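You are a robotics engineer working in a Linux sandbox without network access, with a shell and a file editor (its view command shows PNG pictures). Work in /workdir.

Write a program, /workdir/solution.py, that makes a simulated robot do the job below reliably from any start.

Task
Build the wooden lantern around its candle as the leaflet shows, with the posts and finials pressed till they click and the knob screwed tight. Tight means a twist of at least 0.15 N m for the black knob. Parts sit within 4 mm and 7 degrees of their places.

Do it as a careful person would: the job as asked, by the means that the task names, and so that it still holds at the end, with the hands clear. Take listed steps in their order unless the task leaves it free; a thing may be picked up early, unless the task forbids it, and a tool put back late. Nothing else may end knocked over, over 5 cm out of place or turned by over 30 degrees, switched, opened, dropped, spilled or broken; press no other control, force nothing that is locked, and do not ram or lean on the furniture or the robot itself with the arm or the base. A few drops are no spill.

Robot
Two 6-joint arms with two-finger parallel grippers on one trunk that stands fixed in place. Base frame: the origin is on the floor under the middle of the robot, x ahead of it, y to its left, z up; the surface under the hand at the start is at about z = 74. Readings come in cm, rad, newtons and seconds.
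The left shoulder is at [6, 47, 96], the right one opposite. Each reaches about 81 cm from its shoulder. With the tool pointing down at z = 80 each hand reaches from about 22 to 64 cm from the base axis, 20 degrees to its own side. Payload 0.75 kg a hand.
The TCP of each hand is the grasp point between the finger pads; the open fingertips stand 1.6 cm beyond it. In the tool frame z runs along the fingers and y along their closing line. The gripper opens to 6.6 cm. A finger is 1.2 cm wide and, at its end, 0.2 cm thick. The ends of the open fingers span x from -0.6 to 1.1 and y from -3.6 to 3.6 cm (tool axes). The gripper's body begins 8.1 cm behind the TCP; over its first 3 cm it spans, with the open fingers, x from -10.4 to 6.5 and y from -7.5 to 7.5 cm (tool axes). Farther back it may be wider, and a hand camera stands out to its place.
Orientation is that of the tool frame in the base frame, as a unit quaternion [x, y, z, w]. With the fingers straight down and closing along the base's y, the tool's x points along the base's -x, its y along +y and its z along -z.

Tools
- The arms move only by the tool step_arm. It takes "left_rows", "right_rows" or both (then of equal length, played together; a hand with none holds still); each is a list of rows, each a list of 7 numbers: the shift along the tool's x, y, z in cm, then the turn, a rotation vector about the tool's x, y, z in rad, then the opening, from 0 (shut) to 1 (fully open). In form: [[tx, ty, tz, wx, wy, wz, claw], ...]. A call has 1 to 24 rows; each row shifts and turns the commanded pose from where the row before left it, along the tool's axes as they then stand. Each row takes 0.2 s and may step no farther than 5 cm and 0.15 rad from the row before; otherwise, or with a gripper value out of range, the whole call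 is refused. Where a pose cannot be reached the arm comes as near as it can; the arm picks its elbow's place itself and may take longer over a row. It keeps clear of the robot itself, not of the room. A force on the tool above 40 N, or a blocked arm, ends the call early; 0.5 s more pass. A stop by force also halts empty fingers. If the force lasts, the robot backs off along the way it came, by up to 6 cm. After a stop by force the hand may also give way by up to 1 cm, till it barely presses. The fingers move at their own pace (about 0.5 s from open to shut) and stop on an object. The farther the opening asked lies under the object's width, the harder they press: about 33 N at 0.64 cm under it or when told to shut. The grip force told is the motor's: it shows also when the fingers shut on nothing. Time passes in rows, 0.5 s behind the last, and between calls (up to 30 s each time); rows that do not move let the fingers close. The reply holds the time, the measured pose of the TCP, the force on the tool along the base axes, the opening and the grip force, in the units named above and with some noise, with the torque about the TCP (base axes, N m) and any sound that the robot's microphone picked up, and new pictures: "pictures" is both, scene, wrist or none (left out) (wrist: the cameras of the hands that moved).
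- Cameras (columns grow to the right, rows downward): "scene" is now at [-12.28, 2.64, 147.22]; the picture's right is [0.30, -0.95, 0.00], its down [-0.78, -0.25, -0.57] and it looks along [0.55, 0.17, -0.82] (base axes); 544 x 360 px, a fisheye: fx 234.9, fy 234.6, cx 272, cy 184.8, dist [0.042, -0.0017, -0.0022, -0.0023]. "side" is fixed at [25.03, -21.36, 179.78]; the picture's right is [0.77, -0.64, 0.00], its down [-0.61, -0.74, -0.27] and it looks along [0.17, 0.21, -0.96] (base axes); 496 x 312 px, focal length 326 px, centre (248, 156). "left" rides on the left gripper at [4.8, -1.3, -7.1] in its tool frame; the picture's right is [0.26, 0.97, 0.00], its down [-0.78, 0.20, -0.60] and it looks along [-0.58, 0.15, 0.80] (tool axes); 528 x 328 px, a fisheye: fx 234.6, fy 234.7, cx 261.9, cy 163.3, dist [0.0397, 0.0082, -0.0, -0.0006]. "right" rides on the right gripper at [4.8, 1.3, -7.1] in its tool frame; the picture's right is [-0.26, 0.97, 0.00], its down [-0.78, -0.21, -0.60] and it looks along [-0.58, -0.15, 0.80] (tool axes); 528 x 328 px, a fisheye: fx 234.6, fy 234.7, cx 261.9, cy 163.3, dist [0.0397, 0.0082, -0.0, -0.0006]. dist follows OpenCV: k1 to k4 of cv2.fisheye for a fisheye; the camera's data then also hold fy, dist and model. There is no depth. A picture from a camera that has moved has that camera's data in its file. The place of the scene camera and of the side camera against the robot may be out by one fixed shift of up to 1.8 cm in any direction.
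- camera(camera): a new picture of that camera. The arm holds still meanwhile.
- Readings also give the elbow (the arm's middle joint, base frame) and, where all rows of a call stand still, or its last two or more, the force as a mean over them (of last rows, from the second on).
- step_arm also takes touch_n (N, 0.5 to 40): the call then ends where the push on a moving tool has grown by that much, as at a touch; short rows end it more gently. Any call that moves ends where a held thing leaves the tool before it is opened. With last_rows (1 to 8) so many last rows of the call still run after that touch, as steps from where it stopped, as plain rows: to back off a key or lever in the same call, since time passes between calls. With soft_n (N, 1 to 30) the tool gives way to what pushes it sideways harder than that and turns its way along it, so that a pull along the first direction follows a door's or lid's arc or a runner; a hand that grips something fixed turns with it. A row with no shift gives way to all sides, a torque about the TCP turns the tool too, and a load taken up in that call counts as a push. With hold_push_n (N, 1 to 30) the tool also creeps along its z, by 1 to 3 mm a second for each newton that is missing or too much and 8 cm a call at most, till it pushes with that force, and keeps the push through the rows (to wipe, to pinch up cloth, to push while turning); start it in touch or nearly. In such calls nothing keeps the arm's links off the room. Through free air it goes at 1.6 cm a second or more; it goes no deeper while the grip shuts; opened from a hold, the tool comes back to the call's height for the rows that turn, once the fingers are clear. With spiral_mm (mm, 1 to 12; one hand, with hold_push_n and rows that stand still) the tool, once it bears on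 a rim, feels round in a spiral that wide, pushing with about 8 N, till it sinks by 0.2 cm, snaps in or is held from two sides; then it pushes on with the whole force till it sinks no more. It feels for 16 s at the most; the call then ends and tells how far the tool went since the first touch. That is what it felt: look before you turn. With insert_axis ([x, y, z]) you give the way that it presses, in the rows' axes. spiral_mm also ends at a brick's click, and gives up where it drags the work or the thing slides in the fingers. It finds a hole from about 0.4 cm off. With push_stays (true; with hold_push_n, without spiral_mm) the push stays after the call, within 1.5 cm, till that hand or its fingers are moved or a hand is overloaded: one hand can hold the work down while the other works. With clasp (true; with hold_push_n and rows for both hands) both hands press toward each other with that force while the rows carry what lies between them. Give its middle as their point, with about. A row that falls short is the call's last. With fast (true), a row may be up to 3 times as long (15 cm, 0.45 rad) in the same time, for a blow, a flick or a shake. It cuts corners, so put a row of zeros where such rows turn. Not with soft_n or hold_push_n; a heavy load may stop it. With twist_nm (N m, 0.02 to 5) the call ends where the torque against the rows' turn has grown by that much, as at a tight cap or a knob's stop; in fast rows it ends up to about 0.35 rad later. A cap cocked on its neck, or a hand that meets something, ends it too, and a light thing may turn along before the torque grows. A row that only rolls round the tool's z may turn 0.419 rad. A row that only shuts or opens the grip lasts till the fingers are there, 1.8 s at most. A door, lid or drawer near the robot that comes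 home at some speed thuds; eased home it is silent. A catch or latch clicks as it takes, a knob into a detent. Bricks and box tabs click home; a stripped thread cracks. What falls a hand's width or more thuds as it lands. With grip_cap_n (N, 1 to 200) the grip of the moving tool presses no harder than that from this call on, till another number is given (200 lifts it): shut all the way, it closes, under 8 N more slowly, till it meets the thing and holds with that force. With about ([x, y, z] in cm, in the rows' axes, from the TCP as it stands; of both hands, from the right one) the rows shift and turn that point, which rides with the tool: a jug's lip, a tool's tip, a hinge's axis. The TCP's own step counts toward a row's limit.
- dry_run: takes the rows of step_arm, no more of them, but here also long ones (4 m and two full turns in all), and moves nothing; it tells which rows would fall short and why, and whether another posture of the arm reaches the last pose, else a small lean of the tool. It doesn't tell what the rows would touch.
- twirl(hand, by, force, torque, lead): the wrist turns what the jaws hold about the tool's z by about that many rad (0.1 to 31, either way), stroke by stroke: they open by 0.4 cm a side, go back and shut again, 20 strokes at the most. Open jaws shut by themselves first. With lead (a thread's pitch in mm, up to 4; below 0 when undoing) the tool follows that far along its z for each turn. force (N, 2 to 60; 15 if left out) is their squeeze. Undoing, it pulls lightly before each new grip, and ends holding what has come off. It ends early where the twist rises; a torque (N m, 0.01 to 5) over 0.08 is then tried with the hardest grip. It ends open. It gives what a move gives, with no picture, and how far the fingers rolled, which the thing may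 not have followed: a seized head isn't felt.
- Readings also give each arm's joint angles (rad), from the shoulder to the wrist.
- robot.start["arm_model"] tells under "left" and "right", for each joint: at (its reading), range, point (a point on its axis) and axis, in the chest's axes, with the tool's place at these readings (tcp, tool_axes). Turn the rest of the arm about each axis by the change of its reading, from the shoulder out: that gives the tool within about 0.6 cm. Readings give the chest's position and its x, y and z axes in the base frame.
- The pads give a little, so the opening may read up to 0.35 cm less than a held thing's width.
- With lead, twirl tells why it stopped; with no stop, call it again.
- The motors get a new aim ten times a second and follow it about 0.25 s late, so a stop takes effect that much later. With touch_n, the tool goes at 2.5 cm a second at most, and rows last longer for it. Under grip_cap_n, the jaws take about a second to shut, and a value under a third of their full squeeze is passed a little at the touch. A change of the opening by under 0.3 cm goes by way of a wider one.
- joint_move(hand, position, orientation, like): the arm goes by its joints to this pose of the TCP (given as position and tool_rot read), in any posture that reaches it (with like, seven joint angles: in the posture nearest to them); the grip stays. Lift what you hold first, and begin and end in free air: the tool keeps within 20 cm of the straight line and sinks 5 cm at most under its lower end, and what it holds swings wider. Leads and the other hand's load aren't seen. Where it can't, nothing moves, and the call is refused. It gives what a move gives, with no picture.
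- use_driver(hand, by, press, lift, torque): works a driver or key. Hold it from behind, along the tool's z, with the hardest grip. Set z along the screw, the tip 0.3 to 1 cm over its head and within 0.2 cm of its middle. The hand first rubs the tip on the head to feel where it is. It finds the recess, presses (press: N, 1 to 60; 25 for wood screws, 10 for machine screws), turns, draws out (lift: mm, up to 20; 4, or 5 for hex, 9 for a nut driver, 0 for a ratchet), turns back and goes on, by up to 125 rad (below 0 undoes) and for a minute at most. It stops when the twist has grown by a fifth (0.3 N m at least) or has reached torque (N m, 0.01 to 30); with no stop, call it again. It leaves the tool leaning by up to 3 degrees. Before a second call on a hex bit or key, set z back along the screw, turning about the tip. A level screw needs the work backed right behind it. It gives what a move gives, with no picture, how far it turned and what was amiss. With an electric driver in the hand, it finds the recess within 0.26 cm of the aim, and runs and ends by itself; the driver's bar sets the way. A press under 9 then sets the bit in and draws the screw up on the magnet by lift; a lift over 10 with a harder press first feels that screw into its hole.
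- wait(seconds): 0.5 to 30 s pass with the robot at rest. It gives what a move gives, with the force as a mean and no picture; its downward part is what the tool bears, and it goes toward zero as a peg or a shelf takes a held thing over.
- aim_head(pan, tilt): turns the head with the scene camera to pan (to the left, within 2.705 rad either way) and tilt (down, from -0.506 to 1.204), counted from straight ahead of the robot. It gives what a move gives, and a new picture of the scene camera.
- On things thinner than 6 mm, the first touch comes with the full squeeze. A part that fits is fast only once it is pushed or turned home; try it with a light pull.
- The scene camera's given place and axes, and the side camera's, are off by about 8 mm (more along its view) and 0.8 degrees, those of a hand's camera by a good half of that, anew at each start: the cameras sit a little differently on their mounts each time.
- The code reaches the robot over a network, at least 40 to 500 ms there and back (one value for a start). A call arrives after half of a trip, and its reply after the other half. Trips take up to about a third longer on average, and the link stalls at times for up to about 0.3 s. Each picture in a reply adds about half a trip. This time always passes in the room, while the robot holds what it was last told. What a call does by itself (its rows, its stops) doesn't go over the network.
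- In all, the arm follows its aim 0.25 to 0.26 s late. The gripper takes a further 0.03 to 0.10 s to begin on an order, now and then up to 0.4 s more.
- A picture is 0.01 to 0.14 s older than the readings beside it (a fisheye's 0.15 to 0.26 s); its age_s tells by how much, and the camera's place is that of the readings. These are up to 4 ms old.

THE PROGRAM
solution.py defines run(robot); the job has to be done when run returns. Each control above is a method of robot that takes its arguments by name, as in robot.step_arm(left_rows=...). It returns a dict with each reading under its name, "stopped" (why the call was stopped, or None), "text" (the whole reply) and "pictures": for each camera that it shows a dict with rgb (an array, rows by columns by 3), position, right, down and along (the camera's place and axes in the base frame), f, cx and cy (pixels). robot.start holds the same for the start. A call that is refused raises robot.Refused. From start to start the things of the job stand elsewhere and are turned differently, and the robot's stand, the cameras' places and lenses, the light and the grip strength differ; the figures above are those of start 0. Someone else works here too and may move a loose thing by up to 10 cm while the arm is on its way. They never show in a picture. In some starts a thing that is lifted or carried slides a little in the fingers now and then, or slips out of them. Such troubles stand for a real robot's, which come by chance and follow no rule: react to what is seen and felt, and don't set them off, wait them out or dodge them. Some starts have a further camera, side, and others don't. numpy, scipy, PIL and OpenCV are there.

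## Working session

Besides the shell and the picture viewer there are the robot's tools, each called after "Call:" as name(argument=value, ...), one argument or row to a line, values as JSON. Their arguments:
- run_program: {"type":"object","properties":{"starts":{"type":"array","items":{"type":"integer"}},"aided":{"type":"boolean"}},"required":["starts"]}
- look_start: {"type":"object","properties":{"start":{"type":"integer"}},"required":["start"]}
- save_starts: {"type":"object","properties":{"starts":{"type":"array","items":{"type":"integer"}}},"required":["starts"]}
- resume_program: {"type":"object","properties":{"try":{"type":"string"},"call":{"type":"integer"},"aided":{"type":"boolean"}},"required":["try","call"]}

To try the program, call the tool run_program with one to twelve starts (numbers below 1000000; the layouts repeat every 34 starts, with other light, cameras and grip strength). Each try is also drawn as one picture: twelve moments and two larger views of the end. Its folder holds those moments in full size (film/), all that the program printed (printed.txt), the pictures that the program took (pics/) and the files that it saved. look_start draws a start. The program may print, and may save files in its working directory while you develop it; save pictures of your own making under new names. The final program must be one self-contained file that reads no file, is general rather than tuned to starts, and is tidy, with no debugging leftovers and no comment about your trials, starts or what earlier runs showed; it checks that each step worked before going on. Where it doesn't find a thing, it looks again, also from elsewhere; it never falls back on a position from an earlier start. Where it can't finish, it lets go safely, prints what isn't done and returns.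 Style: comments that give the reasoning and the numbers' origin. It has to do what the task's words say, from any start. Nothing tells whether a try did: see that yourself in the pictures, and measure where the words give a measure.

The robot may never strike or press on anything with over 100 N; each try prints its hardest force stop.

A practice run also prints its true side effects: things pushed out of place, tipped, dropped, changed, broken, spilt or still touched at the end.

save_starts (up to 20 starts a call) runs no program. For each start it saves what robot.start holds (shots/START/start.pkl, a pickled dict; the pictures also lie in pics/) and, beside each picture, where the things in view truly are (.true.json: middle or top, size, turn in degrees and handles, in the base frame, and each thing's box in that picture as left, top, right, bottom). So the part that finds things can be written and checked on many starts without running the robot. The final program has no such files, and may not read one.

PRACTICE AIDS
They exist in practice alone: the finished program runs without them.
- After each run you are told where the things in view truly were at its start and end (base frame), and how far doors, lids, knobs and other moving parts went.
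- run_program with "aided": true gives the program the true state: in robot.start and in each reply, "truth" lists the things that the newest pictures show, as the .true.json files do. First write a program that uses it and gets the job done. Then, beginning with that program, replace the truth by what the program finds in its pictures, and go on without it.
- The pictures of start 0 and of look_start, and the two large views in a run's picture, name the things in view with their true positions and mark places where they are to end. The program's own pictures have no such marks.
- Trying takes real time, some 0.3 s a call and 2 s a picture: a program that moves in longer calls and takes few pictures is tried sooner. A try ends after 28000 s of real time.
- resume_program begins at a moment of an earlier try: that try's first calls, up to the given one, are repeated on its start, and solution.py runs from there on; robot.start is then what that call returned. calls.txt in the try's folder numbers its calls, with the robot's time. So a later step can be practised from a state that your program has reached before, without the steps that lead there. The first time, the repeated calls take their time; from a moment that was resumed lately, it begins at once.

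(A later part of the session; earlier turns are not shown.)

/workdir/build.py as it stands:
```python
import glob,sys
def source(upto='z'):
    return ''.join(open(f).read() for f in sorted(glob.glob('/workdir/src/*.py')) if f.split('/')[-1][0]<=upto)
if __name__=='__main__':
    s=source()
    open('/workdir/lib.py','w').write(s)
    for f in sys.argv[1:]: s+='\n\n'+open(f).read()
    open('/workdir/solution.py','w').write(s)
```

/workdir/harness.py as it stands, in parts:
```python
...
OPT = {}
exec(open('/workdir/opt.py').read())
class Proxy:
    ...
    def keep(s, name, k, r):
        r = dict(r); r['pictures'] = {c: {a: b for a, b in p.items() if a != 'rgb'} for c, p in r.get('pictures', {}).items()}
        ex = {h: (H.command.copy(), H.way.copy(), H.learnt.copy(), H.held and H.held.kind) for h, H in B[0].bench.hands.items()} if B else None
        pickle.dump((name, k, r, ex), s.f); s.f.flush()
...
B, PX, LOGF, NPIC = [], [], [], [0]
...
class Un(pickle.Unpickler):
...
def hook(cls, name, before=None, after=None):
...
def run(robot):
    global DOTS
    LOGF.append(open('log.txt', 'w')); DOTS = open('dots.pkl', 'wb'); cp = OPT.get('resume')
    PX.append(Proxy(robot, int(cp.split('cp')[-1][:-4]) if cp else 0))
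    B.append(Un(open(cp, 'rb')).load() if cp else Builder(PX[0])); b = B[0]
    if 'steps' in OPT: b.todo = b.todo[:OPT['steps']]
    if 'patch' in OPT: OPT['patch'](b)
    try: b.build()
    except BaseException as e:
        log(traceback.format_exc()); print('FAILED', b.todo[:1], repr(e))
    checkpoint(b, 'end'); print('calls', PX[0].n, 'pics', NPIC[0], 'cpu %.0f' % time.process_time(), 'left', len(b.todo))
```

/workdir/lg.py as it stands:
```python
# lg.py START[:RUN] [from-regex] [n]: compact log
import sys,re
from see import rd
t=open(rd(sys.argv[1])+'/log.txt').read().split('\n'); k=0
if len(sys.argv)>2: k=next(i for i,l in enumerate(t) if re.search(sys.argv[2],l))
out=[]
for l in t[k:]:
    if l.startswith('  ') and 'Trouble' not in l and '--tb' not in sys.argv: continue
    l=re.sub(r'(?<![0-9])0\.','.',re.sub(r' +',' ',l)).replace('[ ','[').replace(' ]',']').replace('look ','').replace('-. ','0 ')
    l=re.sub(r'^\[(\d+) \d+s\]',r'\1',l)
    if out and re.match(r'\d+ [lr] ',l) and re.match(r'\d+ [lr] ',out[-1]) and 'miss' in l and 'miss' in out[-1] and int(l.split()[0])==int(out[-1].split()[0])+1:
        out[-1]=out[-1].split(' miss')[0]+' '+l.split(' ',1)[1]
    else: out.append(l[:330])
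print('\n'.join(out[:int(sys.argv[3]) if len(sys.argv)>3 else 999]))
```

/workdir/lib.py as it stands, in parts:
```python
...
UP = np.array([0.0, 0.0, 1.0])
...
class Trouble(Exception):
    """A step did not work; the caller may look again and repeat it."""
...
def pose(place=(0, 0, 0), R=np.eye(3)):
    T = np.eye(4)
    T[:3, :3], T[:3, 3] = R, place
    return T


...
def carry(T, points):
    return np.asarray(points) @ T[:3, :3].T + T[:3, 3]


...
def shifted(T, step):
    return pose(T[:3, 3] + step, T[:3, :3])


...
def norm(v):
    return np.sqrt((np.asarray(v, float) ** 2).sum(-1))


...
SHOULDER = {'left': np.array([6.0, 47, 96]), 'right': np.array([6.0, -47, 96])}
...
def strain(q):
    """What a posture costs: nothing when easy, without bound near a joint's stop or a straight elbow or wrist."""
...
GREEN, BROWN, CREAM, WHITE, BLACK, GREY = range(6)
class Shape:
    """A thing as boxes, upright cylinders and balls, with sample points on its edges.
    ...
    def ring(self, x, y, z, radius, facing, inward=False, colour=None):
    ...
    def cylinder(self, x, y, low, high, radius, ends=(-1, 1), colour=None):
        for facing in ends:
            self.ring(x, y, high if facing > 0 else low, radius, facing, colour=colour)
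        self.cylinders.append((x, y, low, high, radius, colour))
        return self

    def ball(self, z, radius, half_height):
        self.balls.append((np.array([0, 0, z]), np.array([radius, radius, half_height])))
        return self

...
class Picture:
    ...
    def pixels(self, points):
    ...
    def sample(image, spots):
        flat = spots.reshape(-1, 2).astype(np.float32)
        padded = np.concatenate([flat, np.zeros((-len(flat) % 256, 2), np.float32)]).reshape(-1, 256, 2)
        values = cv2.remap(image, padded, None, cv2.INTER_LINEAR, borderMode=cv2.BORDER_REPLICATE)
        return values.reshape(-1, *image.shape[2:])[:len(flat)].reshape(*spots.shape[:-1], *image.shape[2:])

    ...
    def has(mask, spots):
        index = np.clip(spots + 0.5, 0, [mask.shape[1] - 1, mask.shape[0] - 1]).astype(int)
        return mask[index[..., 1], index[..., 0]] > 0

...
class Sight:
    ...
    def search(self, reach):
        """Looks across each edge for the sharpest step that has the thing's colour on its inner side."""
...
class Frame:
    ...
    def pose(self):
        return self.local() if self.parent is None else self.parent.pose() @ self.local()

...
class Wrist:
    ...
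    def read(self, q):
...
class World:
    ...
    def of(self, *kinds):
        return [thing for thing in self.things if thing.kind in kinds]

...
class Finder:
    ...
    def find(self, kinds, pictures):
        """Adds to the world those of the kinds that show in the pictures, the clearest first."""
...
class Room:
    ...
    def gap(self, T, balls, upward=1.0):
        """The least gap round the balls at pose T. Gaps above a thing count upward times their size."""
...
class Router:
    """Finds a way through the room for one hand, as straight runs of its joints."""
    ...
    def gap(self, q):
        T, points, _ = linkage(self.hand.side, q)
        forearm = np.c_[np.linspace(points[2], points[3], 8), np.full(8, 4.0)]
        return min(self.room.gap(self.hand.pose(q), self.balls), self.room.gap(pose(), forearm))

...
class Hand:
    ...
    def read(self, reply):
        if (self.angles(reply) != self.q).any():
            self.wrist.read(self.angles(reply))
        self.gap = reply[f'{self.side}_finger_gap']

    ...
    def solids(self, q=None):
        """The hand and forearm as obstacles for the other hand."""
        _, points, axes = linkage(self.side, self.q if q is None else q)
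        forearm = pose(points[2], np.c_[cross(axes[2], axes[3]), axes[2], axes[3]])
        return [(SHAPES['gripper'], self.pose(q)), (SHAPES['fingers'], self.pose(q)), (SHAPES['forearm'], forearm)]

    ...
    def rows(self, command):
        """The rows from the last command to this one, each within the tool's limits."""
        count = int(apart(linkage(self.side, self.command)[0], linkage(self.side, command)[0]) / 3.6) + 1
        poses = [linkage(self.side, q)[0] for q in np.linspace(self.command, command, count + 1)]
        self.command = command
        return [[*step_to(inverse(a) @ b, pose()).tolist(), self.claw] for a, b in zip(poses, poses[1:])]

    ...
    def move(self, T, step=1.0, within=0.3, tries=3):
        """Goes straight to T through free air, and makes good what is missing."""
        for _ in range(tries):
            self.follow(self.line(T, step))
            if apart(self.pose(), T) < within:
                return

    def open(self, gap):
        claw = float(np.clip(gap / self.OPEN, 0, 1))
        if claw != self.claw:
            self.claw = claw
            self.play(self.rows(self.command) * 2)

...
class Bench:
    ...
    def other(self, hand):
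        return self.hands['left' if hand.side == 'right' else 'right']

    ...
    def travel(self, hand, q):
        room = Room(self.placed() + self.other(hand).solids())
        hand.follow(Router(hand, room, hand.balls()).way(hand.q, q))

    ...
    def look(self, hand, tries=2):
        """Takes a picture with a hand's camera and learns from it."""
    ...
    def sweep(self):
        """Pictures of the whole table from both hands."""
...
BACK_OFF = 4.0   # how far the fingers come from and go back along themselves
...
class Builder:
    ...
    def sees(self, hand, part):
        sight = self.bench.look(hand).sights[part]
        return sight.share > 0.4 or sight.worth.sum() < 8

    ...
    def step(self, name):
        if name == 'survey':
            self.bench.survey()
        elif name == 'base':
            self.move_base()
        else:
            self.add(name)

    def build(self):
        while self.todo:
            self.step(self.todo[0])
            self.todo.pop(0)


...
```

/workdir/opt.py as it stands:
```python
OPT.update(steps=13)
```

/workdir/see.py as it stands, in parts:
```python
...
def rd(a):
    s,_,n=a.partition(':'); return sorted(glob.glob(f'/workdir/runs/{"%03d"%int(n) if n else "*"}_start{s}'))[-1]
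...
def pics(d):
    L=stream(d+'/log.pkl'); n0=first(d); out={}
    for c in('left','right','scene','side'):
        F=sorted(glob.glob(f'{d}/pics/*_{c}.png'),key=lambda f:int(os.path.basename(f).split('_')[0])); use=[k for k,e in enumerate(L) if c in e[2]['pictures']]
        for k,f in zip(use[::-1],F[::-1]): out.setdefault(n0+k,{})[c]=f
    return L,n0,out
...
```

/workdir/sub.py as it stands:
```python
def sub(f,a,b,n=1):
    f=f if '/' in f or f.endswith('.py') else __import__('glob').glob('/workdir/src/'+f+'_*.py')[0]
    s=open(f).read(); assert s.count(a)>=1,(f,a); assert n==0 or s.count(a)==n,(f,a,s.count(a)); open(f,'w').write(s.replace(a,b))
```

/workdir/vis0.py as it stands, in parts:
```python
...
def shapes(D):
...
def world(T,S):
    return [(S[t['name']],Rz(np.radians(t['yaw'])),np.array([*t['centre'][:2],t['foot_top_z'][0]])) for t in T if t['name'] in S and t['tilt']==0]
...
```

View /workdir/v/a.png

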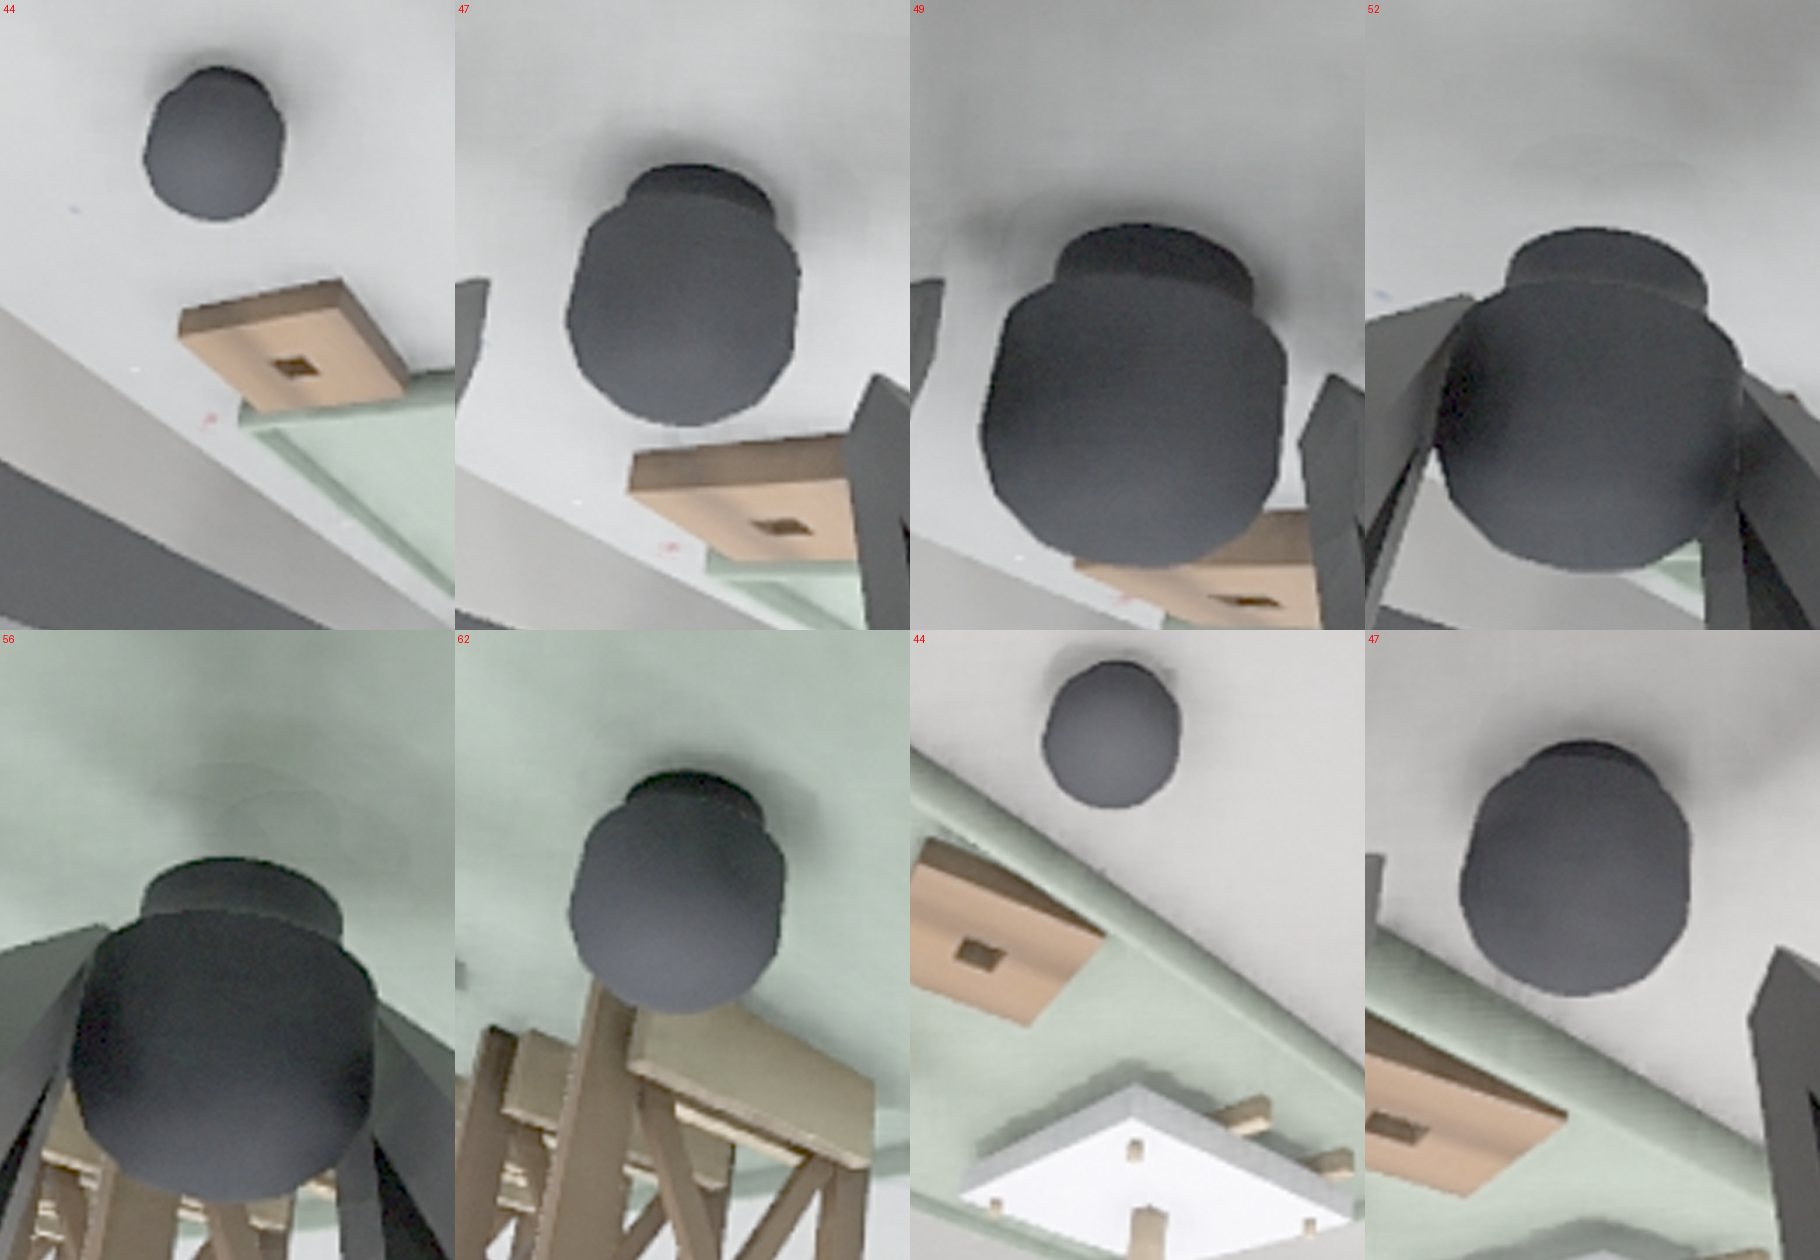

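```bash
cd /workdir; export OMP_NUM_THREADS=1 OPENBLAS_NUM_THREADS=1; cat > rp.py <<'EOF'
# replay of a recorded run through the present code: replay('42', from_cp, to_call) -> builder, {call: picture}
import build,sys,time,pickle,os,glob,traceback,types
from see import rd,pics
from PIL import Image
src=build.source()+'\n'+open('/workdir/harness.py').read().replace("exec(open('/workdir/opt.py').read())","")
exec(compile(src,'/workdir/lib_rp','exec')); open('/workdir/lib_rp','w').write(src)
class Done(BaseException): pass
class Replay:
    class Refused(Exception): pass
    def __init__(s,d,n,to):
        s.L,s.n0,s.P=pics(d); s.n=n; s.to=to; s.start=s.get(n)
    def get(s,n):
        r=dict(s.L[n-s.n0][2]); r['pictures']={c:{**p,'rgb':np.array(Image.open(s.P[n][c]).convert('RGB'))} for c,p in r['pictures'].items()}; return r
    def __getattr__(s,name):
        def call(**k):
            s.n+=1
            if s.n>s.to or s.n-s.n0>=len(s.L): raise Done('end')
            if s.L[s.n-s.n0][0]!=name: raise Done(f'diverged at {s.n}: {name} / {s.L[s.n-s.n0][0]}')
            return s.get(s.n)
        return call
def load(a,n,to=10**9):
    global DOTS
    d=rd(a); os.makedirs('/tmp/rp',exist_ok=True); os.chdir('/tmp/rp'); LOGF[:]=[open('log.txt','w')]; DOTS=open('dots.pkl','wb'); B[:]=[]
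    PX[:]=[Proxy(Replay(d,n,to),n)]; B.append(Un(open(f'{d}/cp{n}.pkl','rb')).load()); return B[0]
SEEN={}
def keep(p,bench,hand,*a,**k): p.poses={t:t.pose() for t in bench.world.things}; p.hand=hand.pose(); p.rgb=PX[0].r.get(PX[0].n)['pictures'][hand.side]['rgb']; SEEN[PX[0].n]=p
hook(Bench,'look',None,keep)
def replay(a,n,to=10**9):
    b=load(a,n,to); SEEN.clear()
    try: b.build()
    except (Done,Trouble) as e: print('stopped',PX[0].n,repr(e))
    os.chdir('/workdir'); return b,dict(SEEN)
EOF
cat > t20.py <<'EOF'
from rp import *
from scipy.optimize import least_squares
data=[]
for a,cp,calls in (('42',41,(44,47,49,52,56,62)),('36',41,(44,47))):
    b,S=replay(a,cp,max(calls)); k=b.world.of('knob')[0]
    for n in calls:
        p=S[n]; T=p.poses[k]; g=cv2.GaussianBlur(p.rgb.astype(np.float32).mean(2),(0,0),.5); c=p.pixels(carry(T,[0,0,1.6])); R=1.5*234/norm(p.T[:3,3]-T[:3,3])
        pts=[]
        for ang in np.arange(0,2*np.pi,.06):
            rr=np.arange(.7*R,1.7*R,.25); sp=c+np.outer(rr,[np.cos(ang),np.sin(ang)]); v=p.sample(g,sp); d=v[4:]-v[:-4]; i=d.argmax()
            if d[i]>18 and p.has(p.free,sp[min(i+14,len(sp)-1)]) and p.has(p.free,sp[i]) and v[:i].max(initial=0)<75: pts.append(sp[i+2])
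        data.append((p,T,np.array(pts),n in (52,56))); print(n,len(pts))
def shape(x): return Shape(BLACK,.05).cylinder(0,0,0,x[1],x[0],(-1,)).cylinder(0,0,x[1],x[3],x[2],(-1,)).ball(x[3],x[2],x[4])
def sil(p,T,x):
    a=np.arange(64)*np.pi/32; ring=lambda r,z:np.c_[r*np.cos(a),r*np.sin(a),0*a+z]
    parts=[np.vstack([ring(x[0],0),ring(x[0],x[1])]),np.vstack([ring(x[2],x[1])]+[ring(x[2]*np.cos(t),x[3]+x[4]*np.sin(t)) for t in np.linspace(0,1.55,14)])]
    return [cv2.convexHull(p.pixels(carry(T,q)).astype(np.float32)) for q in parts]
def res(x):
    out=[]
    for i,(p,T,pts,held) in enumerate(data):
        H=sil(p,shifted(T,x[5+3*i:8+3*i]),x); out+=[max(cv2.pointPolygonTest(h,tuple(map(float,q)),True) for h in H) for q in pts]; out.append(x[7+3*i]/(.1 if held else .02))
    return np.array(out)
r=least_squares(res,np.r_[1,.9,1.4,2,1.1,np.zeros(3*len(data))]+.01,loss='cauchy',f_scale=.5,diff_step=None,x_scale=1,jac=lambda x:np.array([(res(x+.003*e)-res(x-.003*e))/.006 for e in np.eye(len(x))]).T,max_nfev=25)
print(r.x[:5],r.x[5:].reshape(-1,3),np.median(abs(r.fun)),np.mean(abs(r.fun)<1))
EOF
python t20.py
```

```text
stopped 62 Done('end')
44 100
47 100
49 68
52 57
56 38
62 82
stopped 47 Trouble('the knob is not where it was')
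44 104
47 99
[1.1  0.89 1.5  1.86 1.26] [[-0.03 -0.04  0.  ]
 [-0.    0.    0.01]
 [-0.02  0.03  0.02]
 [-0.   -0.01  0.05]
 [ 0.07  0.04  0.02]
 [ 0.03  0.03 -0.01]
 [ 0.03 -0.04 -0.  ]
 [ 0.03 -0.05 -0.  ]] 0.1948103863846125 0.9740853658536586
```

```bash
cd /workdir; export OMP_NUM_THREADS=1 OPENBLAS_NUM_THREADS=1; python - <<'EOF'
from sub import sub
sub('b',"""    shapes['knob'] = Shape(BLACK, 0.3).ball(1.55, 1.48, 1.6)""","""    knob = shapes['knob'] = Shape(BLACK, 0.3).cylinder(0, 0, 0, 0.9, 1.08, (-1,))
    knob.cylinder(0, 0, 0.9, 1.86, 1.48, (-1,)).ball(1.86, 1.48, 1.24)""")
sub('h',"'knob': (1.6, 1.1, 2.96, 24)","'knob': (1.45, 1.0, 2.9, 24)")
EOF
cat > t21.py <<'EOF'
from rp import *
old=Router.way
def way(s,q0,q1):
    print('q0',q0,'q1',q1,'gaps',s.gap(q0),s.gap(q1),'strain',strain(q0),strain(q1), s.hand.pose(q1)[:3,3])
    run=Router.run
    def r2(s,a,b,l):
        r=run(s,a,b,l); print(' run',a,b,r[1]); return r
    if '-v' in sys.argv: Router.run=r2
    return old(s,q0,q1)
Router.way=way
b,S=replay('39',87)
print({h:H.q for h,H in b.bench.hands.items()})
EOF
python t21.py -v | head -40
```

```text
q0 [-0.73  0.55  1.9  -1.22  0.7   2.12] q1 [-0.42 -0.26  2.57 -1.22  0.65  1.92] gaps 1.7642081683671016 4.736939061909421 strain 0.44671999999999995 0.47651492738230367 [28.22 24.91 92.67]
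 run [-0.73  0.55  1.9  -1.22  0.7   2.12] [-0.42 -0.26  2.57 -1.22  0.65  1.92] inf
 run [-0.73  0.55  1.9  -1.22  0.7   2.12] [-0.73  0.47  1.9  -1.14  0.73  2.01] 4.545324790749676
 run [-0.73  0.47  1.9  -1.14  0.73  2.01] [-0.42 -0.26  2.57 -1.22  0.65  1.92] inf
 run [-0.73  0.55  1.9  -1.22  0.7   2.12] [-0.73  0.38  1.88 -1.03  0.78  1.86] 8.627956639347289
 run [-0.73  0.38  1.88 -1.03  0.78  1.86] [-0.42 -0.26  2.57 -1.22  0.65  1.92] inf
 run [-0.73  0.55  1.9  -1.22  0.7   2.12] [-0.42 -0.35  2.52 -1.07  0.71  1.72] inf
 run [-0.42 -0.35  2.52 -1.07  0.71  1.72] [-0.42 -0.26  2.57 -1.22  0.65  1.92] inf
 run [-0.73  0.55  1.9  -1.22  0.7   2.12] [-0.73  0.29  1.83 -0.92  0.86  1.7 ] 13.435799485280514
 run [-0.73  0.29  1.83 -0.92  0.86  1.7 ] [-0.42 -0.26  2.57 -1.22  0.65  1.92] inf
 run [-0.73  0.55  1.9  -1.22  0.7   2.12] [-0.42 -0.43  2.43 -0.91  0.81  1.51] inf
 run [-0.42 -0.43  2.43 -0.91  0.81  1.51] [-0.42 -0.26  2.57 -1.22  0.65  1.92] inf
 run [-0.73  0.55  1.9  -1.22  0.7   2.12] [-0.73  0.2   1.74 -0.81  0.97  1.53] 19.575119514622322
 run [-0.73  0.2   1.74 -0.81  0.97  1.53] [-0.42 -0.26  2.57 -1.22  0.65  1.92] inf
 run [-0.73  0.55  1.9  -1.22  0.7   2.12] [-0.42 -0.5   2.3  -0.79  0.93  1.32] 83.19045124981001
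 run [-0.42 -0.5   2.3  -0.79  0.93  1.32] [-0.42 -0.26  2.57 -1.22  0.65  1.92] inf
 run [-0.73  0.55  1.9  -1.22  0.7   2.12] [-0.57 -0.16  1.85 -0.72  1.09  1.27] 33.29557675461419
 run [-0.57 -0.16  1.85 -0.72  1.09  1.27] [-0.42 -0.26  2.57 -1.22  0.65  1.92] inf
 run [-0.73  0.55  1.9  -1.22  0.7   2.12] [-0.73  0.14  1.58 -0.73  1.13  1.35] 26.92583714003545
 run [-0.73  0.14  1.58 -0.73  1.13  1.35] [-0.42 -0.26  2.57 -1.22  0.65  1.92] inf
 run [-0.73  0.55  1.9  -1.22  0.7   2.12] [-0.42 -0.52  2.11 -0.7   1.09  1.15] 56.93906530889457
 run [-0.42 -0.52  2.11 -0.7   1.09  1.15] [-0.42 -0.26  2.57 -1.22  0.65  1.92] inf
 run [-0.73  0.55  1.9  -1.22  0.7   2.12] [-0.42 -0.5   1.86 -0.64  1.27  1.  ] 49.225851714049256
 run [-0.42 -0.5   1.86 -0.64  1.27  1.  ] [-0.42 -0.26  2.57 -1.22  0.65  1.92] inf
 run [-0.73  0.55  1.9  -1.22  0.7   2.12] [-0.71  0.29  2.01 -0.87  0.67  1.94] 58.53712427688867
 run [-0.71  0.29  2.01 -0.87  0.67  1.94] [-0.42 -0.26  2.57 -1.22  0.65  1.92] inf
 run [-0.73  0.55  1.9  -1.22  0.7   2.12] [-0.52  0.16  1.82 -0.74  1.01  1.22] 74.26788857656527
 run [-0.52  0.16  1.82 -0.74  1.01  1.22] [-0.42 -0.26  2.57 -1.22  0.65  1.92] inf
 run [-0.73  0.55  1.9  -1.22  0.7   2.12] [-0.63 -0.35  2.33 -0.86  0.45  1.47] 70.0711377756894
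 run [-0.63 -0.35  2.33 -0.86  0.45  1.47] [-0.42 -0.26  2.57 -1.22  0.65  1.92] inf
 run [-0.73  0.55  1.9  -1.22  0.7   2.12] [-0.67  0.35  1.84 -1.02  1.21  1.23] 28.87737856020391
 run [-0.67  0.35  1.84 -1.02  1.21  1.23] [-0.42 -0.26  2.57 -1.22  0.65  1.92] inf
 run [-0.73  0.55  1.9  -1.22  0.7   2.12] [-0.79  0.43  1.65 -1.04  0.73  2.15] 20.836470635981623
 run [-0.79  0.43  1.65 -1.04  0.73  2.15] [-0.42 -0.26  2.57 -1.22  0.65  1.92] inf
 run [-0.73  0.55  1.9  -1.22  0.7   2.12] [-0.66  0.62  1.67 -1.31  0.57  1.36] 80.13033281211872
 run [-0.66  0.62  1.67 -1.31  0.57  1.36] [-0.42 -0.26  2.57 -1.22  0.65  1.92] inf
 run [-0.73  0.55  1.9  -1.22  0.7   2.12] [-0.62 -0.62  2.51 -0.74  0.8   0.91] 57.15149207628801
 run [-0.62 -0.62  2.51 -0.74  0.8   0.91] [-0.42 -0.26  2.57 -1.22  0.65  1.92] inf
 run [-0.73  0.55  1.9  -1.22  0.7   2.12] [-0.18 -0.46  2.09 -0.95  1.19  1.56] 97.50706644696169
 run [-0.18 -0.46  2.09 -0.95  1.19  1.56] [-0.42 -0.26  2.57 -1.22  0.65  1.92] inf
```

```bash
cd /workdir; export OMP_NUM_THREADS=1 OPENBLAS_NUM_THREADS=1; python - <<'EOF'
from sub import sub
sub('e',"""            if gap < least or not np.isfinite(strain(rows[-1] * [1, 1, 1, 1, 1, 0] + [0, 0, 0.05, 0, 0.05, 0])):
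""","""            if gap < least:
""")
sub('a','''

# ---------------------------------------------------------------- poses''','''

class Missing(Trouble):
    """A thing is not where it was thought to be."""

    def __init__(self, thing):
        super().__init__(f'the {thing.kind} is not where it was')
        self.thing = thing


# ---------------------------------------------------------------- poses''')
sub('g','''    def viewpoint(''','''    def search(self, kind, near):
        """Looks for a thing from several sides of the place where it was last, then all over the table."""
        pictures, hands = [], sorted(self.hands.values(), key=lambda hand: norm(near - SHOULDER[hand.side]))
        for hand in [hands[0], hands[0], hands[1], hands[1]]:
            with contextlib.suppress(Trouble):
                eyes = [picture.T[:3, 3] for picture in pictures]
                self.travel(hand, self.viewpoint(hand, near, 1.1, self.other(hand).solids(), unlike=eyes))
                pictures.append(self.look(hand, tries=8))
                if self.finder.find([kind], pictures):
                    return True
        return bool(self.finder.find([kind], pictures + self.sweep()))

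    def viewpoint(''')
sub('a','import itertools','import contextlib\nimport itertools')
sub('i','''        if not self.sees(hand, part):
            raise Trouble(f'the {part.kind} is not where it was')
        if not plan''','''        if not self.sees(hand, part):
            raise Missing(part)
        if not plan''')
sub('i','''        if not self.sees(hand, part):
            raise Trouble(f'the {part.kind} is not where it was')
''','''        if not self.sees(hand, part):
            hand.move(hand.pose() @ pose(-BACK_OFF * UP), tries=1)
            raise Missing(part)
''')
sub('i','''            self.step(self.todo[0])
            self.todo.pop(0)
''','''            try:
                self.step(self.todo[0])
                self.todo.pop(0)
            except Missing as trouble:
                part = trouble.thing
                self.world.things.remove(part)
                for hand in self.bench.hands.values():
                    hand.open(hand.OPEN)
                if part.parent or not self.bench.search(part.kind, part.pose()[:3, 3]):
                    raise
''')
EOF
python build.py harness.py; python fake.py 0 2 5 7 8 2>&1 | tail
```

```text
0 ok site [30.  2.] t 955 cpu 79 pics 228 moves 23 hard: fin:r:4.7
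2 ok site [36.  5.] t 1026 cpu 129 pics 252 moves 27 hard: dis:r:4.4 fin:l:6.3 fin:l:3.5 fin:r:6.0
5 ok site [32.  4.] t 906 cpu 73 pics 228 moves 23 hard: bas:l:2.8 fin:r:4.7
7 ok site [36. -4.] t 1001 cpu 65 pics 240 moves 25 hard: bas:r:4.2 pan:l:6.3 sma:r:4.4 fin:r:5.2
8 ok site [31.  4.] t 1002 cpu 71 pics 240 moves 25 hard: fin:r:5.3
```

Call:
run_program(
  starts=[39,42,36],
  aided=true,
)

```text
start 39: the program ran to its end; ended at 587 s after 289 calls; force stops 0; side effects: ln post1 is still touched; picture: runs/015_start39/film.png
truly, at the start (base frame, cm): lantern base middle [54.9, 1.0, 75.3], turned 11.0 degrees; candle dish middle [48.6, -35.3, 75.2], turned 93.0 degrees; battery candle middle [56.8, -34.4, 78.9], turned -153.0 degrees; cross panel middle [38.5, 36.9, 80.9], turned -93.0 degrees; cross panel middle [43.7, 36.6, 80.9], turned -93.0 degrees; cross panel middle [48.9, 36.3, 80.9], turned -93.0 degrees; cross panel middle [54.1, 36.0, 80.9], turned -93.0 degrees; roof plate middle [52.8, -19.4, 79.6], turned -178.0 degrees; large roof block middle [28.9, -4.3, 74.6], turned 148.0 degrees; medium roof block middle [41.7, -3.4, 74.6], turned -158.0 degrees; small roof block middle [33.5, -38.8, 75.1], turned 25.0 degrees; white bead middle [31.5, 42.7, 75.4], turned -122.0 degrees; corner post middle [37.8, 23.9, 82.0], turned -93.0 degrees; corner post middle [43.0, 23.6, 82.0], turned -93.0 degrees; corner post middle [48.2, 23.3, 82.0], turned -93.0 degrees; corner post middle [53.4, 23.0, 82.0], turned -93.0 degrees
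truly, at the end (base frame, cm): lantern base middle [31.5, 3.8, 75.3], turned 0.0 degrees; candle dish middle [31.5, 3.8, 76.7], turned -143.0 degrees; battery candle middle [31.4, 3.8, 81.2], turned -117.0 degrees; cross panel middle [38.5, 36.9, 80.9], turned -93.0 degrees; cross panel middle [43.7, 36.6, 80.9], turned -93.0 degrees; cross panel middle [48.9, 36.3, 80.9], turned -93.0 degrees; cross panel middle [54.1, 36.0, 80.9], turned -93.0 degrees; roof plate middle [52.8, -19.4, 79.6], turned -178.0 degrees; large roof block middle [39.8, -32.1, 75.1], turned 91.0 degrees; medium roof block middle [39.7, -22.2, 75.1], turned -30.0 degrees; small roof block middle [33.5, -38.8, 75.1], turned 25.0 degrees; white bead middle [31.5, 42.7, 75.4], turned -122.0 degrees; corner post middle [42.2, -6.3, 75.0], turned 4.0 degrees; corner post middle [25.0, -1.8, 84.2], turned 89.0 degrees; corner post middle [48.2, 23.3, 82.0], turned -93.0 degrees; corner post middle [53.4, 23.0, 82.0], turned -93.0 degrees
FAILED ['post'] Trouble('the post does not go in')
calls 289 pics 134 cpu 84 left 8

start 42: the program ran to its end; ended at 658 s after 283 calls; force stops 0; side effects: ln candle is still touched; picture: runs/015_start42/film.png
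truly, at the start (base frame, cm): lantern base middle [49.6, 10.0, 75.3], turned 99.0 degrees; candle dish middle [67.6, -26.0, 74.7], turned -72.0 degrees; battery candle middle [60.3, -7.2, 78.4], turned -152.0 degrees; cross panel middle [38.1, 40.7, 80.9], turned -86.0 degrees; cross panel middle [43.3, 41.1, 80.9], turned -86.0 degrees; cross panel middle [48.5, 41.4, 80.9], turned -86.0 degrees; cross panel middle [53.7, 41.8, 80.9], turned -86.0 degrees; roof plate middle [42.4, -30.7, 79.4], turned -93.0 degrees; large roof block middle [31.7, -7.4, 74.6], turned 90.0 degrees; medium roof block middle [36.7, -29.4, 75.1], turned -69.0 degrees; small roof block middle [54.6, -45.7, 74.6], turned 84.0 degrees; white bead middle [42.3, 33.8, 75.4], turned -6.0 degrees; corner post middle [39.1, 27.7, 82.0], turned -86.0 degrees; corner post middle [44.2, 28.1, 82.0], turned -86.0 degrees; corner post middle [49.4, 28.5, 82.0], turned -86.0 degrees; corner post middle [54.6, 28.8, 82.0], turned -86.0 degrees
truly, at the end (base frame, cm): lantern base middle [30.1, 5.1, 75.3], turned 84.0 degrees; candle dish middle [30.1, 5.2, 76.7], turned 0.0 degrees; battery candle middle [30.0, 5.4, 82.1], turned -63.0 degrees; cross panel middle [38.1, 40.7, 80.9], turned -86.0 degrees; cross panel middle [43.3, 41.1, 80.9], turned -86.0 degrees; cross panel middle [48.5, 41.4, 80.9], turned -86.0 degrees; cross panel middle [53.7, 41.8, 80.9], turned -86.0 degrees; roof plate middle [42.5, -30.7, 79.4], turned -93.0 degrees; large roof block middle [34.1, -19.2, 76.1], turned 105.0 degrees; medium roof block middle [36.7, -29.3, 75.1], turned -69.0 degrees; small roof block middle [54.6, -45.7, 74.6], turned 84.0 degrees; white bead middle [42.3, 33.8, 75.4], turned -6.0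 degrees; corner post middle [39.1, 27.7, 82.0], turned -86.0 degrees; corner post middle [44.2, 28.1, 82.0], turned -86.0 degrees; corner post middle [49.4, 28.5, 82.0], turned -86.0 degrees; corner post middle [54.6, 28.8, 82.0], turned -86.0 degrees
FAILED ['candle'] Trouble('the candle does not go in')
calls 283 pics 121 cpu 94 left 10

start 36: the program ran to its end; ended at 769 s after 389 calls; force stops 1, the hardest at 40 N; side effects: ln post2 on the floor; ln panel0 is still touched; picture: runs/015_start36/film.png
truly, at the start (base frame, cm): lantern base middle [53.9, -1.3, 75.3], turned 23.0 degrees; candle dish middle [36.0, -36.9, 75.2], turned -161.0 degrees; battery candle middle [39.4, -29.5, 78.9], turned -95.0 degrees; cross panel middle [45.7, 35.9, 80.9], turned -85.0 degrees; cross panel middle [50.8, 36.3, 80.9], turned -85.0 degrees; cross panel middle [56.0, 36.8, 80.9], turned -85.0 degrees; cross panel middle [61.2, 37.2, 80.9], turned -85.0 degrees; roof plate middle [54.2, -27.6, 79.6], turned 94.0 degrees; large roof block middle [38.9, -19.6, 75.1], turned 14.0 degrees; medium roof block middle [34.9, -47.8, 74.6], turned 176.0 degrees; small roof block middle [47.7, -51.6, 74.6], turned -83.0 degrees; white bead middle [32.5, 12.5, 74.9], turned 45.0 degrees; corner post middle [46.8, 22.9, 82.0], turned -85.0 degrees; corner post middle [52.0, 23.4, 82.0], turned -85.0 degrees; corner post middle [57.1, 23.8, 82.0], turned -85.0 degrees; corner post middle [62.3, 24.2, 82.0], turned -85.0 degrees
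truly, at the end (base frame, cm): lantern base middle [36.0, 4.4, 75.3], turned -15.0 degrees; candle dish middle [35.9, 4.4, 76.7], turned 20.0 degrees; battery candle middle [35.9, 4.4, 81.2], turned 152.0 degrees; cross panel middle [43.8, 3.8, 94.7], turned 78.0 degrees; cross panel middle [50.8, 36.3, 80.9], turned -85.0 degrees; cross panel middle [56.0, 36.8, 80.9], turned -85.0 degrees; cross panel middle [61.2, 37.2, 80.9], turned -85.0 degrees; roof plate middle [54.2, -27.6, 79.6], turned 94.0 degrees; large roof block middle [38.9, -19.6, 75.1], turned 14.0 degrees; medium roof block middle [34.9, -47.8, 74.6], turned 176.0 degrees; small roof block middle [47.7, -51.6, 74.6], turned -83.0 degrees; white bead middle [32.0, -10.3, 74.9], turned -79.0 degrees; corner post middle [39.5, -1.7, 82.3], turned -106.0 degrees; corner post middle [41.9, 8.0, 82.4], turned -105.0 degrees; corner post middle [27.0, 18.5, 1.0], turned -5.0 degrees; corner post middle [32.4, 10.5, 82.3], turned -15.0 degrees
FAILED ['panel'] Trouble('the left arm was stopped: stopped in row 6 (left hand): the force on the tool passed its limit at 40 N (the readings are from after the stop); the commanded pose is now the measured one')
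calls 389 pics 158 cpu 108 left 5
```

```bash
cd /workdir; export OMP_NUM_THREADS=1 OPENBLAS_NUM_THREADS=1; python lg.py 39 '===== post' 75 | cut -c1-250
```

```text
151 ===== post cpu 51
151 plan post left cost .2 tilt .30 lean .00 [38.45 24.2 74.54] -> [36.97 -.98 74.88] q [.24 .7 -.69] [-.22 1.06 .79]
155 l .88 post .96/71 off [.23 .04 -10.93]
158 l .80 post .63/87 off [.04 -.2 -3.08]
160 l .77 post .65/87 off [-.04 -.09 -.06]
161 shut 1.9
163 l .80 post .74/65 inhand [-.05 -.01 -.66]
166 l .93 post .88/56 r .90 post .85/47 miss [-.22 .08 2.5] [10. . 1.] inhand [-.04 -.05 -.33]
169 l .93 post .86/58 r .90 post .86/49 miss [-.09 .17 1.17] [8. 5. 2.] inhand [-.03 -.04 -.17]
172 l .92 post .83/58 r .90 post .84/49 miss [-.06 .1 1.21] [4. 6. 1.] inhand [-.02 -.04 -.15]
175 l .92 post .88/56 r .92 post .87/47 miss [.16 -.09 1.63] [-6. -4. 3.] inhand [-.03 -.05 -.21]
177 lower to .40: above .74
178 l .80 post .60/56 r .89 post .70/50 miss [.28 -.63 1.17] [-26. -11. 9.] inhand [-.02 -.05 -.18]
180 ! step_arm ['the left tool went since the first touch: [.05, .09, -.32]']
181 l .85 post .65/57 r .86 post .69/49 miss [.27 -.49 .9] [-21. -7. 20.] inhand [-.01 -.06 -.13]
184 l .85 post .66/56 r .88 post .76/50 miss [.29 -.74 1.25] [-21. -13. 6.] inhand [0 -.06 -.07]
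187 l .86 post .73/57 r .89 post .70/47 miss [-.08 -.25 1.78] [-3. -5. -20.] inhand [. -.06 -.01]
190 l .86 post .72/58 r .90 post .74/47 miss [-.05 -.28 1.65] [-6. -5. -15.] inhand [.01 -.06 .05]
193 l .86 post .70/58 r .90 post .73/48 miss [-.11 .17 1.02] [10. 3. -8.] inhand [.02 -.06 .11]
195 lower to .40: above .47
196 l .79 post .55/58 r .90 post .67/49 miss [.05 -.21 .86] [-3. 0 -6.] inhand [.02 -.07 .13]
198 ! step_arm ['the left tool went since the first touch: [.08, -.54, -.38]']
199 l .73 post .40/58 r .86 post .42/52 miss [.17 -1. .47] [-19. -5. -15.] inhand [.02 -.07 .11]
201 lower to -.10: above .53
202 press 10 [-.3, -1.4, 13.5] z 88.39 gap 1.91
203 press 18 [.0, -1.0, 21.5] z 88.34 gap 1.91
204 press 26 [2.6, -3.3, 23.0] z 86.84 gap 1.91
205 press 0 [4.8, -6.8, 2.2] z 86.94 gap 1.91
209 l .77 post .50/87 LOW medi .06/25
210 r .71 post .29/86 
210 ===== post cpu 62
210 plan post left cost .0 tilt .00 lean .00 [43.61 23.87 74.55] -> [26.98 -.92 74.88] q [-.02 1.11 -.4] [-.02 1.32 2.05]
213 l .83 post .88/44 off [-.07 .09 -11.15]
216 l .81 post .70/72 off [.04 .26 -3.18]
218 l .79 post .69/80 off [.07 .05 -.08]
219 shut 1.96
221 l .83 post .63/57 inhand [.14 .01 1.25]
224 l .88 post .64/57 r .76 post .54/62 miss [-.45 -.11 2.04] [2. 9. 5.] inhand [.05 .11 .98] LOW post .04/45
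227 l .81 post .24/57 r .74 post .46/62 miss [0 -.31 1.94] [-9. -3. 4.] inhand [.03 .1 .87] LOW post .02/45
230 l .80 post .21/57 r .73 post .40/62 miss [.08 -.34 1.92] [-11. -5. 2.] inhand [.01 .11 .78] LOW post .02/45
233 l .83 post .33/56 r .74 post .37/62 miss [.12 -.24 1.9] [-10. -4. 2.] inhand [-.01 .12 .62] LOW post .02/45
235 lower to .40: above 1.39
236 l .77 post .16/57 r .70 post .22/62 miss [1.31 -.56 1.74] [-36. -19. 13.] inhand [-.01 .12 .63] LOW post .02/46
238 ! step_arm ['the left tool went since the first touch: [-1.15, -.02, -.11]']
239 l .84 post .34/57 r .71 post .21/62 miss [.04 -.27 1.59] [-14. -11. 6.] inhand [-.02 .1 .63] LOW post .02/46
242 l .84 post .38/56 r .73 post .24/62 miss [-.23 .13 1.86] [-5. -2. 7.] inhand [-.02 .09 .6] LOW post .02/46
245 l .87 post .46/56 r .71 post .18/62 miss [.07 .15 1.61] [-3. 1. 6.] inhand [-.02 .08 .57] LOW post .02/46
248 l .86 post .42/56 r .70 post .22/62 miss [.07 .09 1.59] [0 4. -2.] inhand [-.02 .07 .53] LOW post .04/46
251 l .85 post .38/56 r .70 post .19/62 miss [.07 -.04 1.61] [-6. 4. 4.] inhand [-.02 .06 .5] LOW post .02/46
253 lower to .40: above 1.16
254 l .82 post .19/54 r .70 post .19/62 miss [.29 -.53 1.55] [-25. -4. 4.] inhand [-.03 .06 .5] LOW post .02/46
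256 ! step_arm ['the left tool went since the first touch: [-.87, .11, -.13]']
257 l .87 post .51/54 r .75 post .56/61 miss [-.7 -.16 1.41] [-6. 6. 3.] inhand [-.05 .06 .27] LOW post .02/46
260 l .88 post .59/55 r .76 post .57/62 miss [-.7 -.38 2.01] [-11. 8. 5.] inhand [-.07 .07 .14] LOW post .02/46
263 l .90 post .63/55 r .76 post .60/62 miss [.04 -.04 1.48] [-1. 2. 1.] inhand [-.09 .06 .01] LOW post .02/46
265 lower to .40: above 1.03
266 l .83 post .29/56 r .73 post .43/62 miss [.37 -.41 1.39] [-17. -6. 3.] inhand [-.09 .07 .04] LOW post .02/46
268 ! step_arm ['the left tool went since the first touch: [1.07, .03, -.2]']
269 l .82 post .20/55 r .71 post .19/62 miss [1.37 -.35 1.14] [-13. 1. 4.] inhand [-.09 .08 .06] LOW post .02/46
272 l .83 post .21/55 r .72 post .19/62 miss [1.33 -.39 1.51] [-11. -2. 5.] inhand [-.09 .08 .06] LOW post .02/46
275 l .80 post .21/55 r .73 post .22/62 miss [-.33 -.25 1.28] [1. -3. -6.] inhand [-.09 .08 .06] LOW post .02/46
278 l .82 post .24/55 r .72 post .21/62 miss [-.13 -.01 1.37] [2. 1. -1.] inhand [-.09 .08 .06] LOW post .02/46
281 l .80 post .18/55 r .71 post .14/62 miss [-.06 -.17 1.36] [-4. -2. -1.] inhand [-.09 .08 .06] LOW post .02/46
283 lower to .40: above .81
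284 l .78 post .15/55 r .71 post .24/62 miss [.32 -.45 1.17] [-16. -6. 1.] inhand [-.09 .08 .06] LOW post .02/46
286 ! step_arm ['the left tool went since the first touch: [-1.32, -.15, -.22]']
287 l .81 post .24/55 r .75 post .34/61 miss [-.98 -.48 .9] [-5. -9. 5.] inhand [-.09 .08 .07] LOW post .02/46
289 Traceback (most recent call last):
 raise Trouble(f'the {part.kind} does not go in')
<run_path>.Trouble: the post does not go in

289 ===== end cpu 84
```

```bash
cd /workdir; export OMP_NUM_THREADS=1 OPENBLAS_NUM_THREADS=1; python see.py 39 175 176 178 179 199 200 209 210 --sc=1.7 --cols=2 --crop=30,0,498,250
```

```text
(no output)
```

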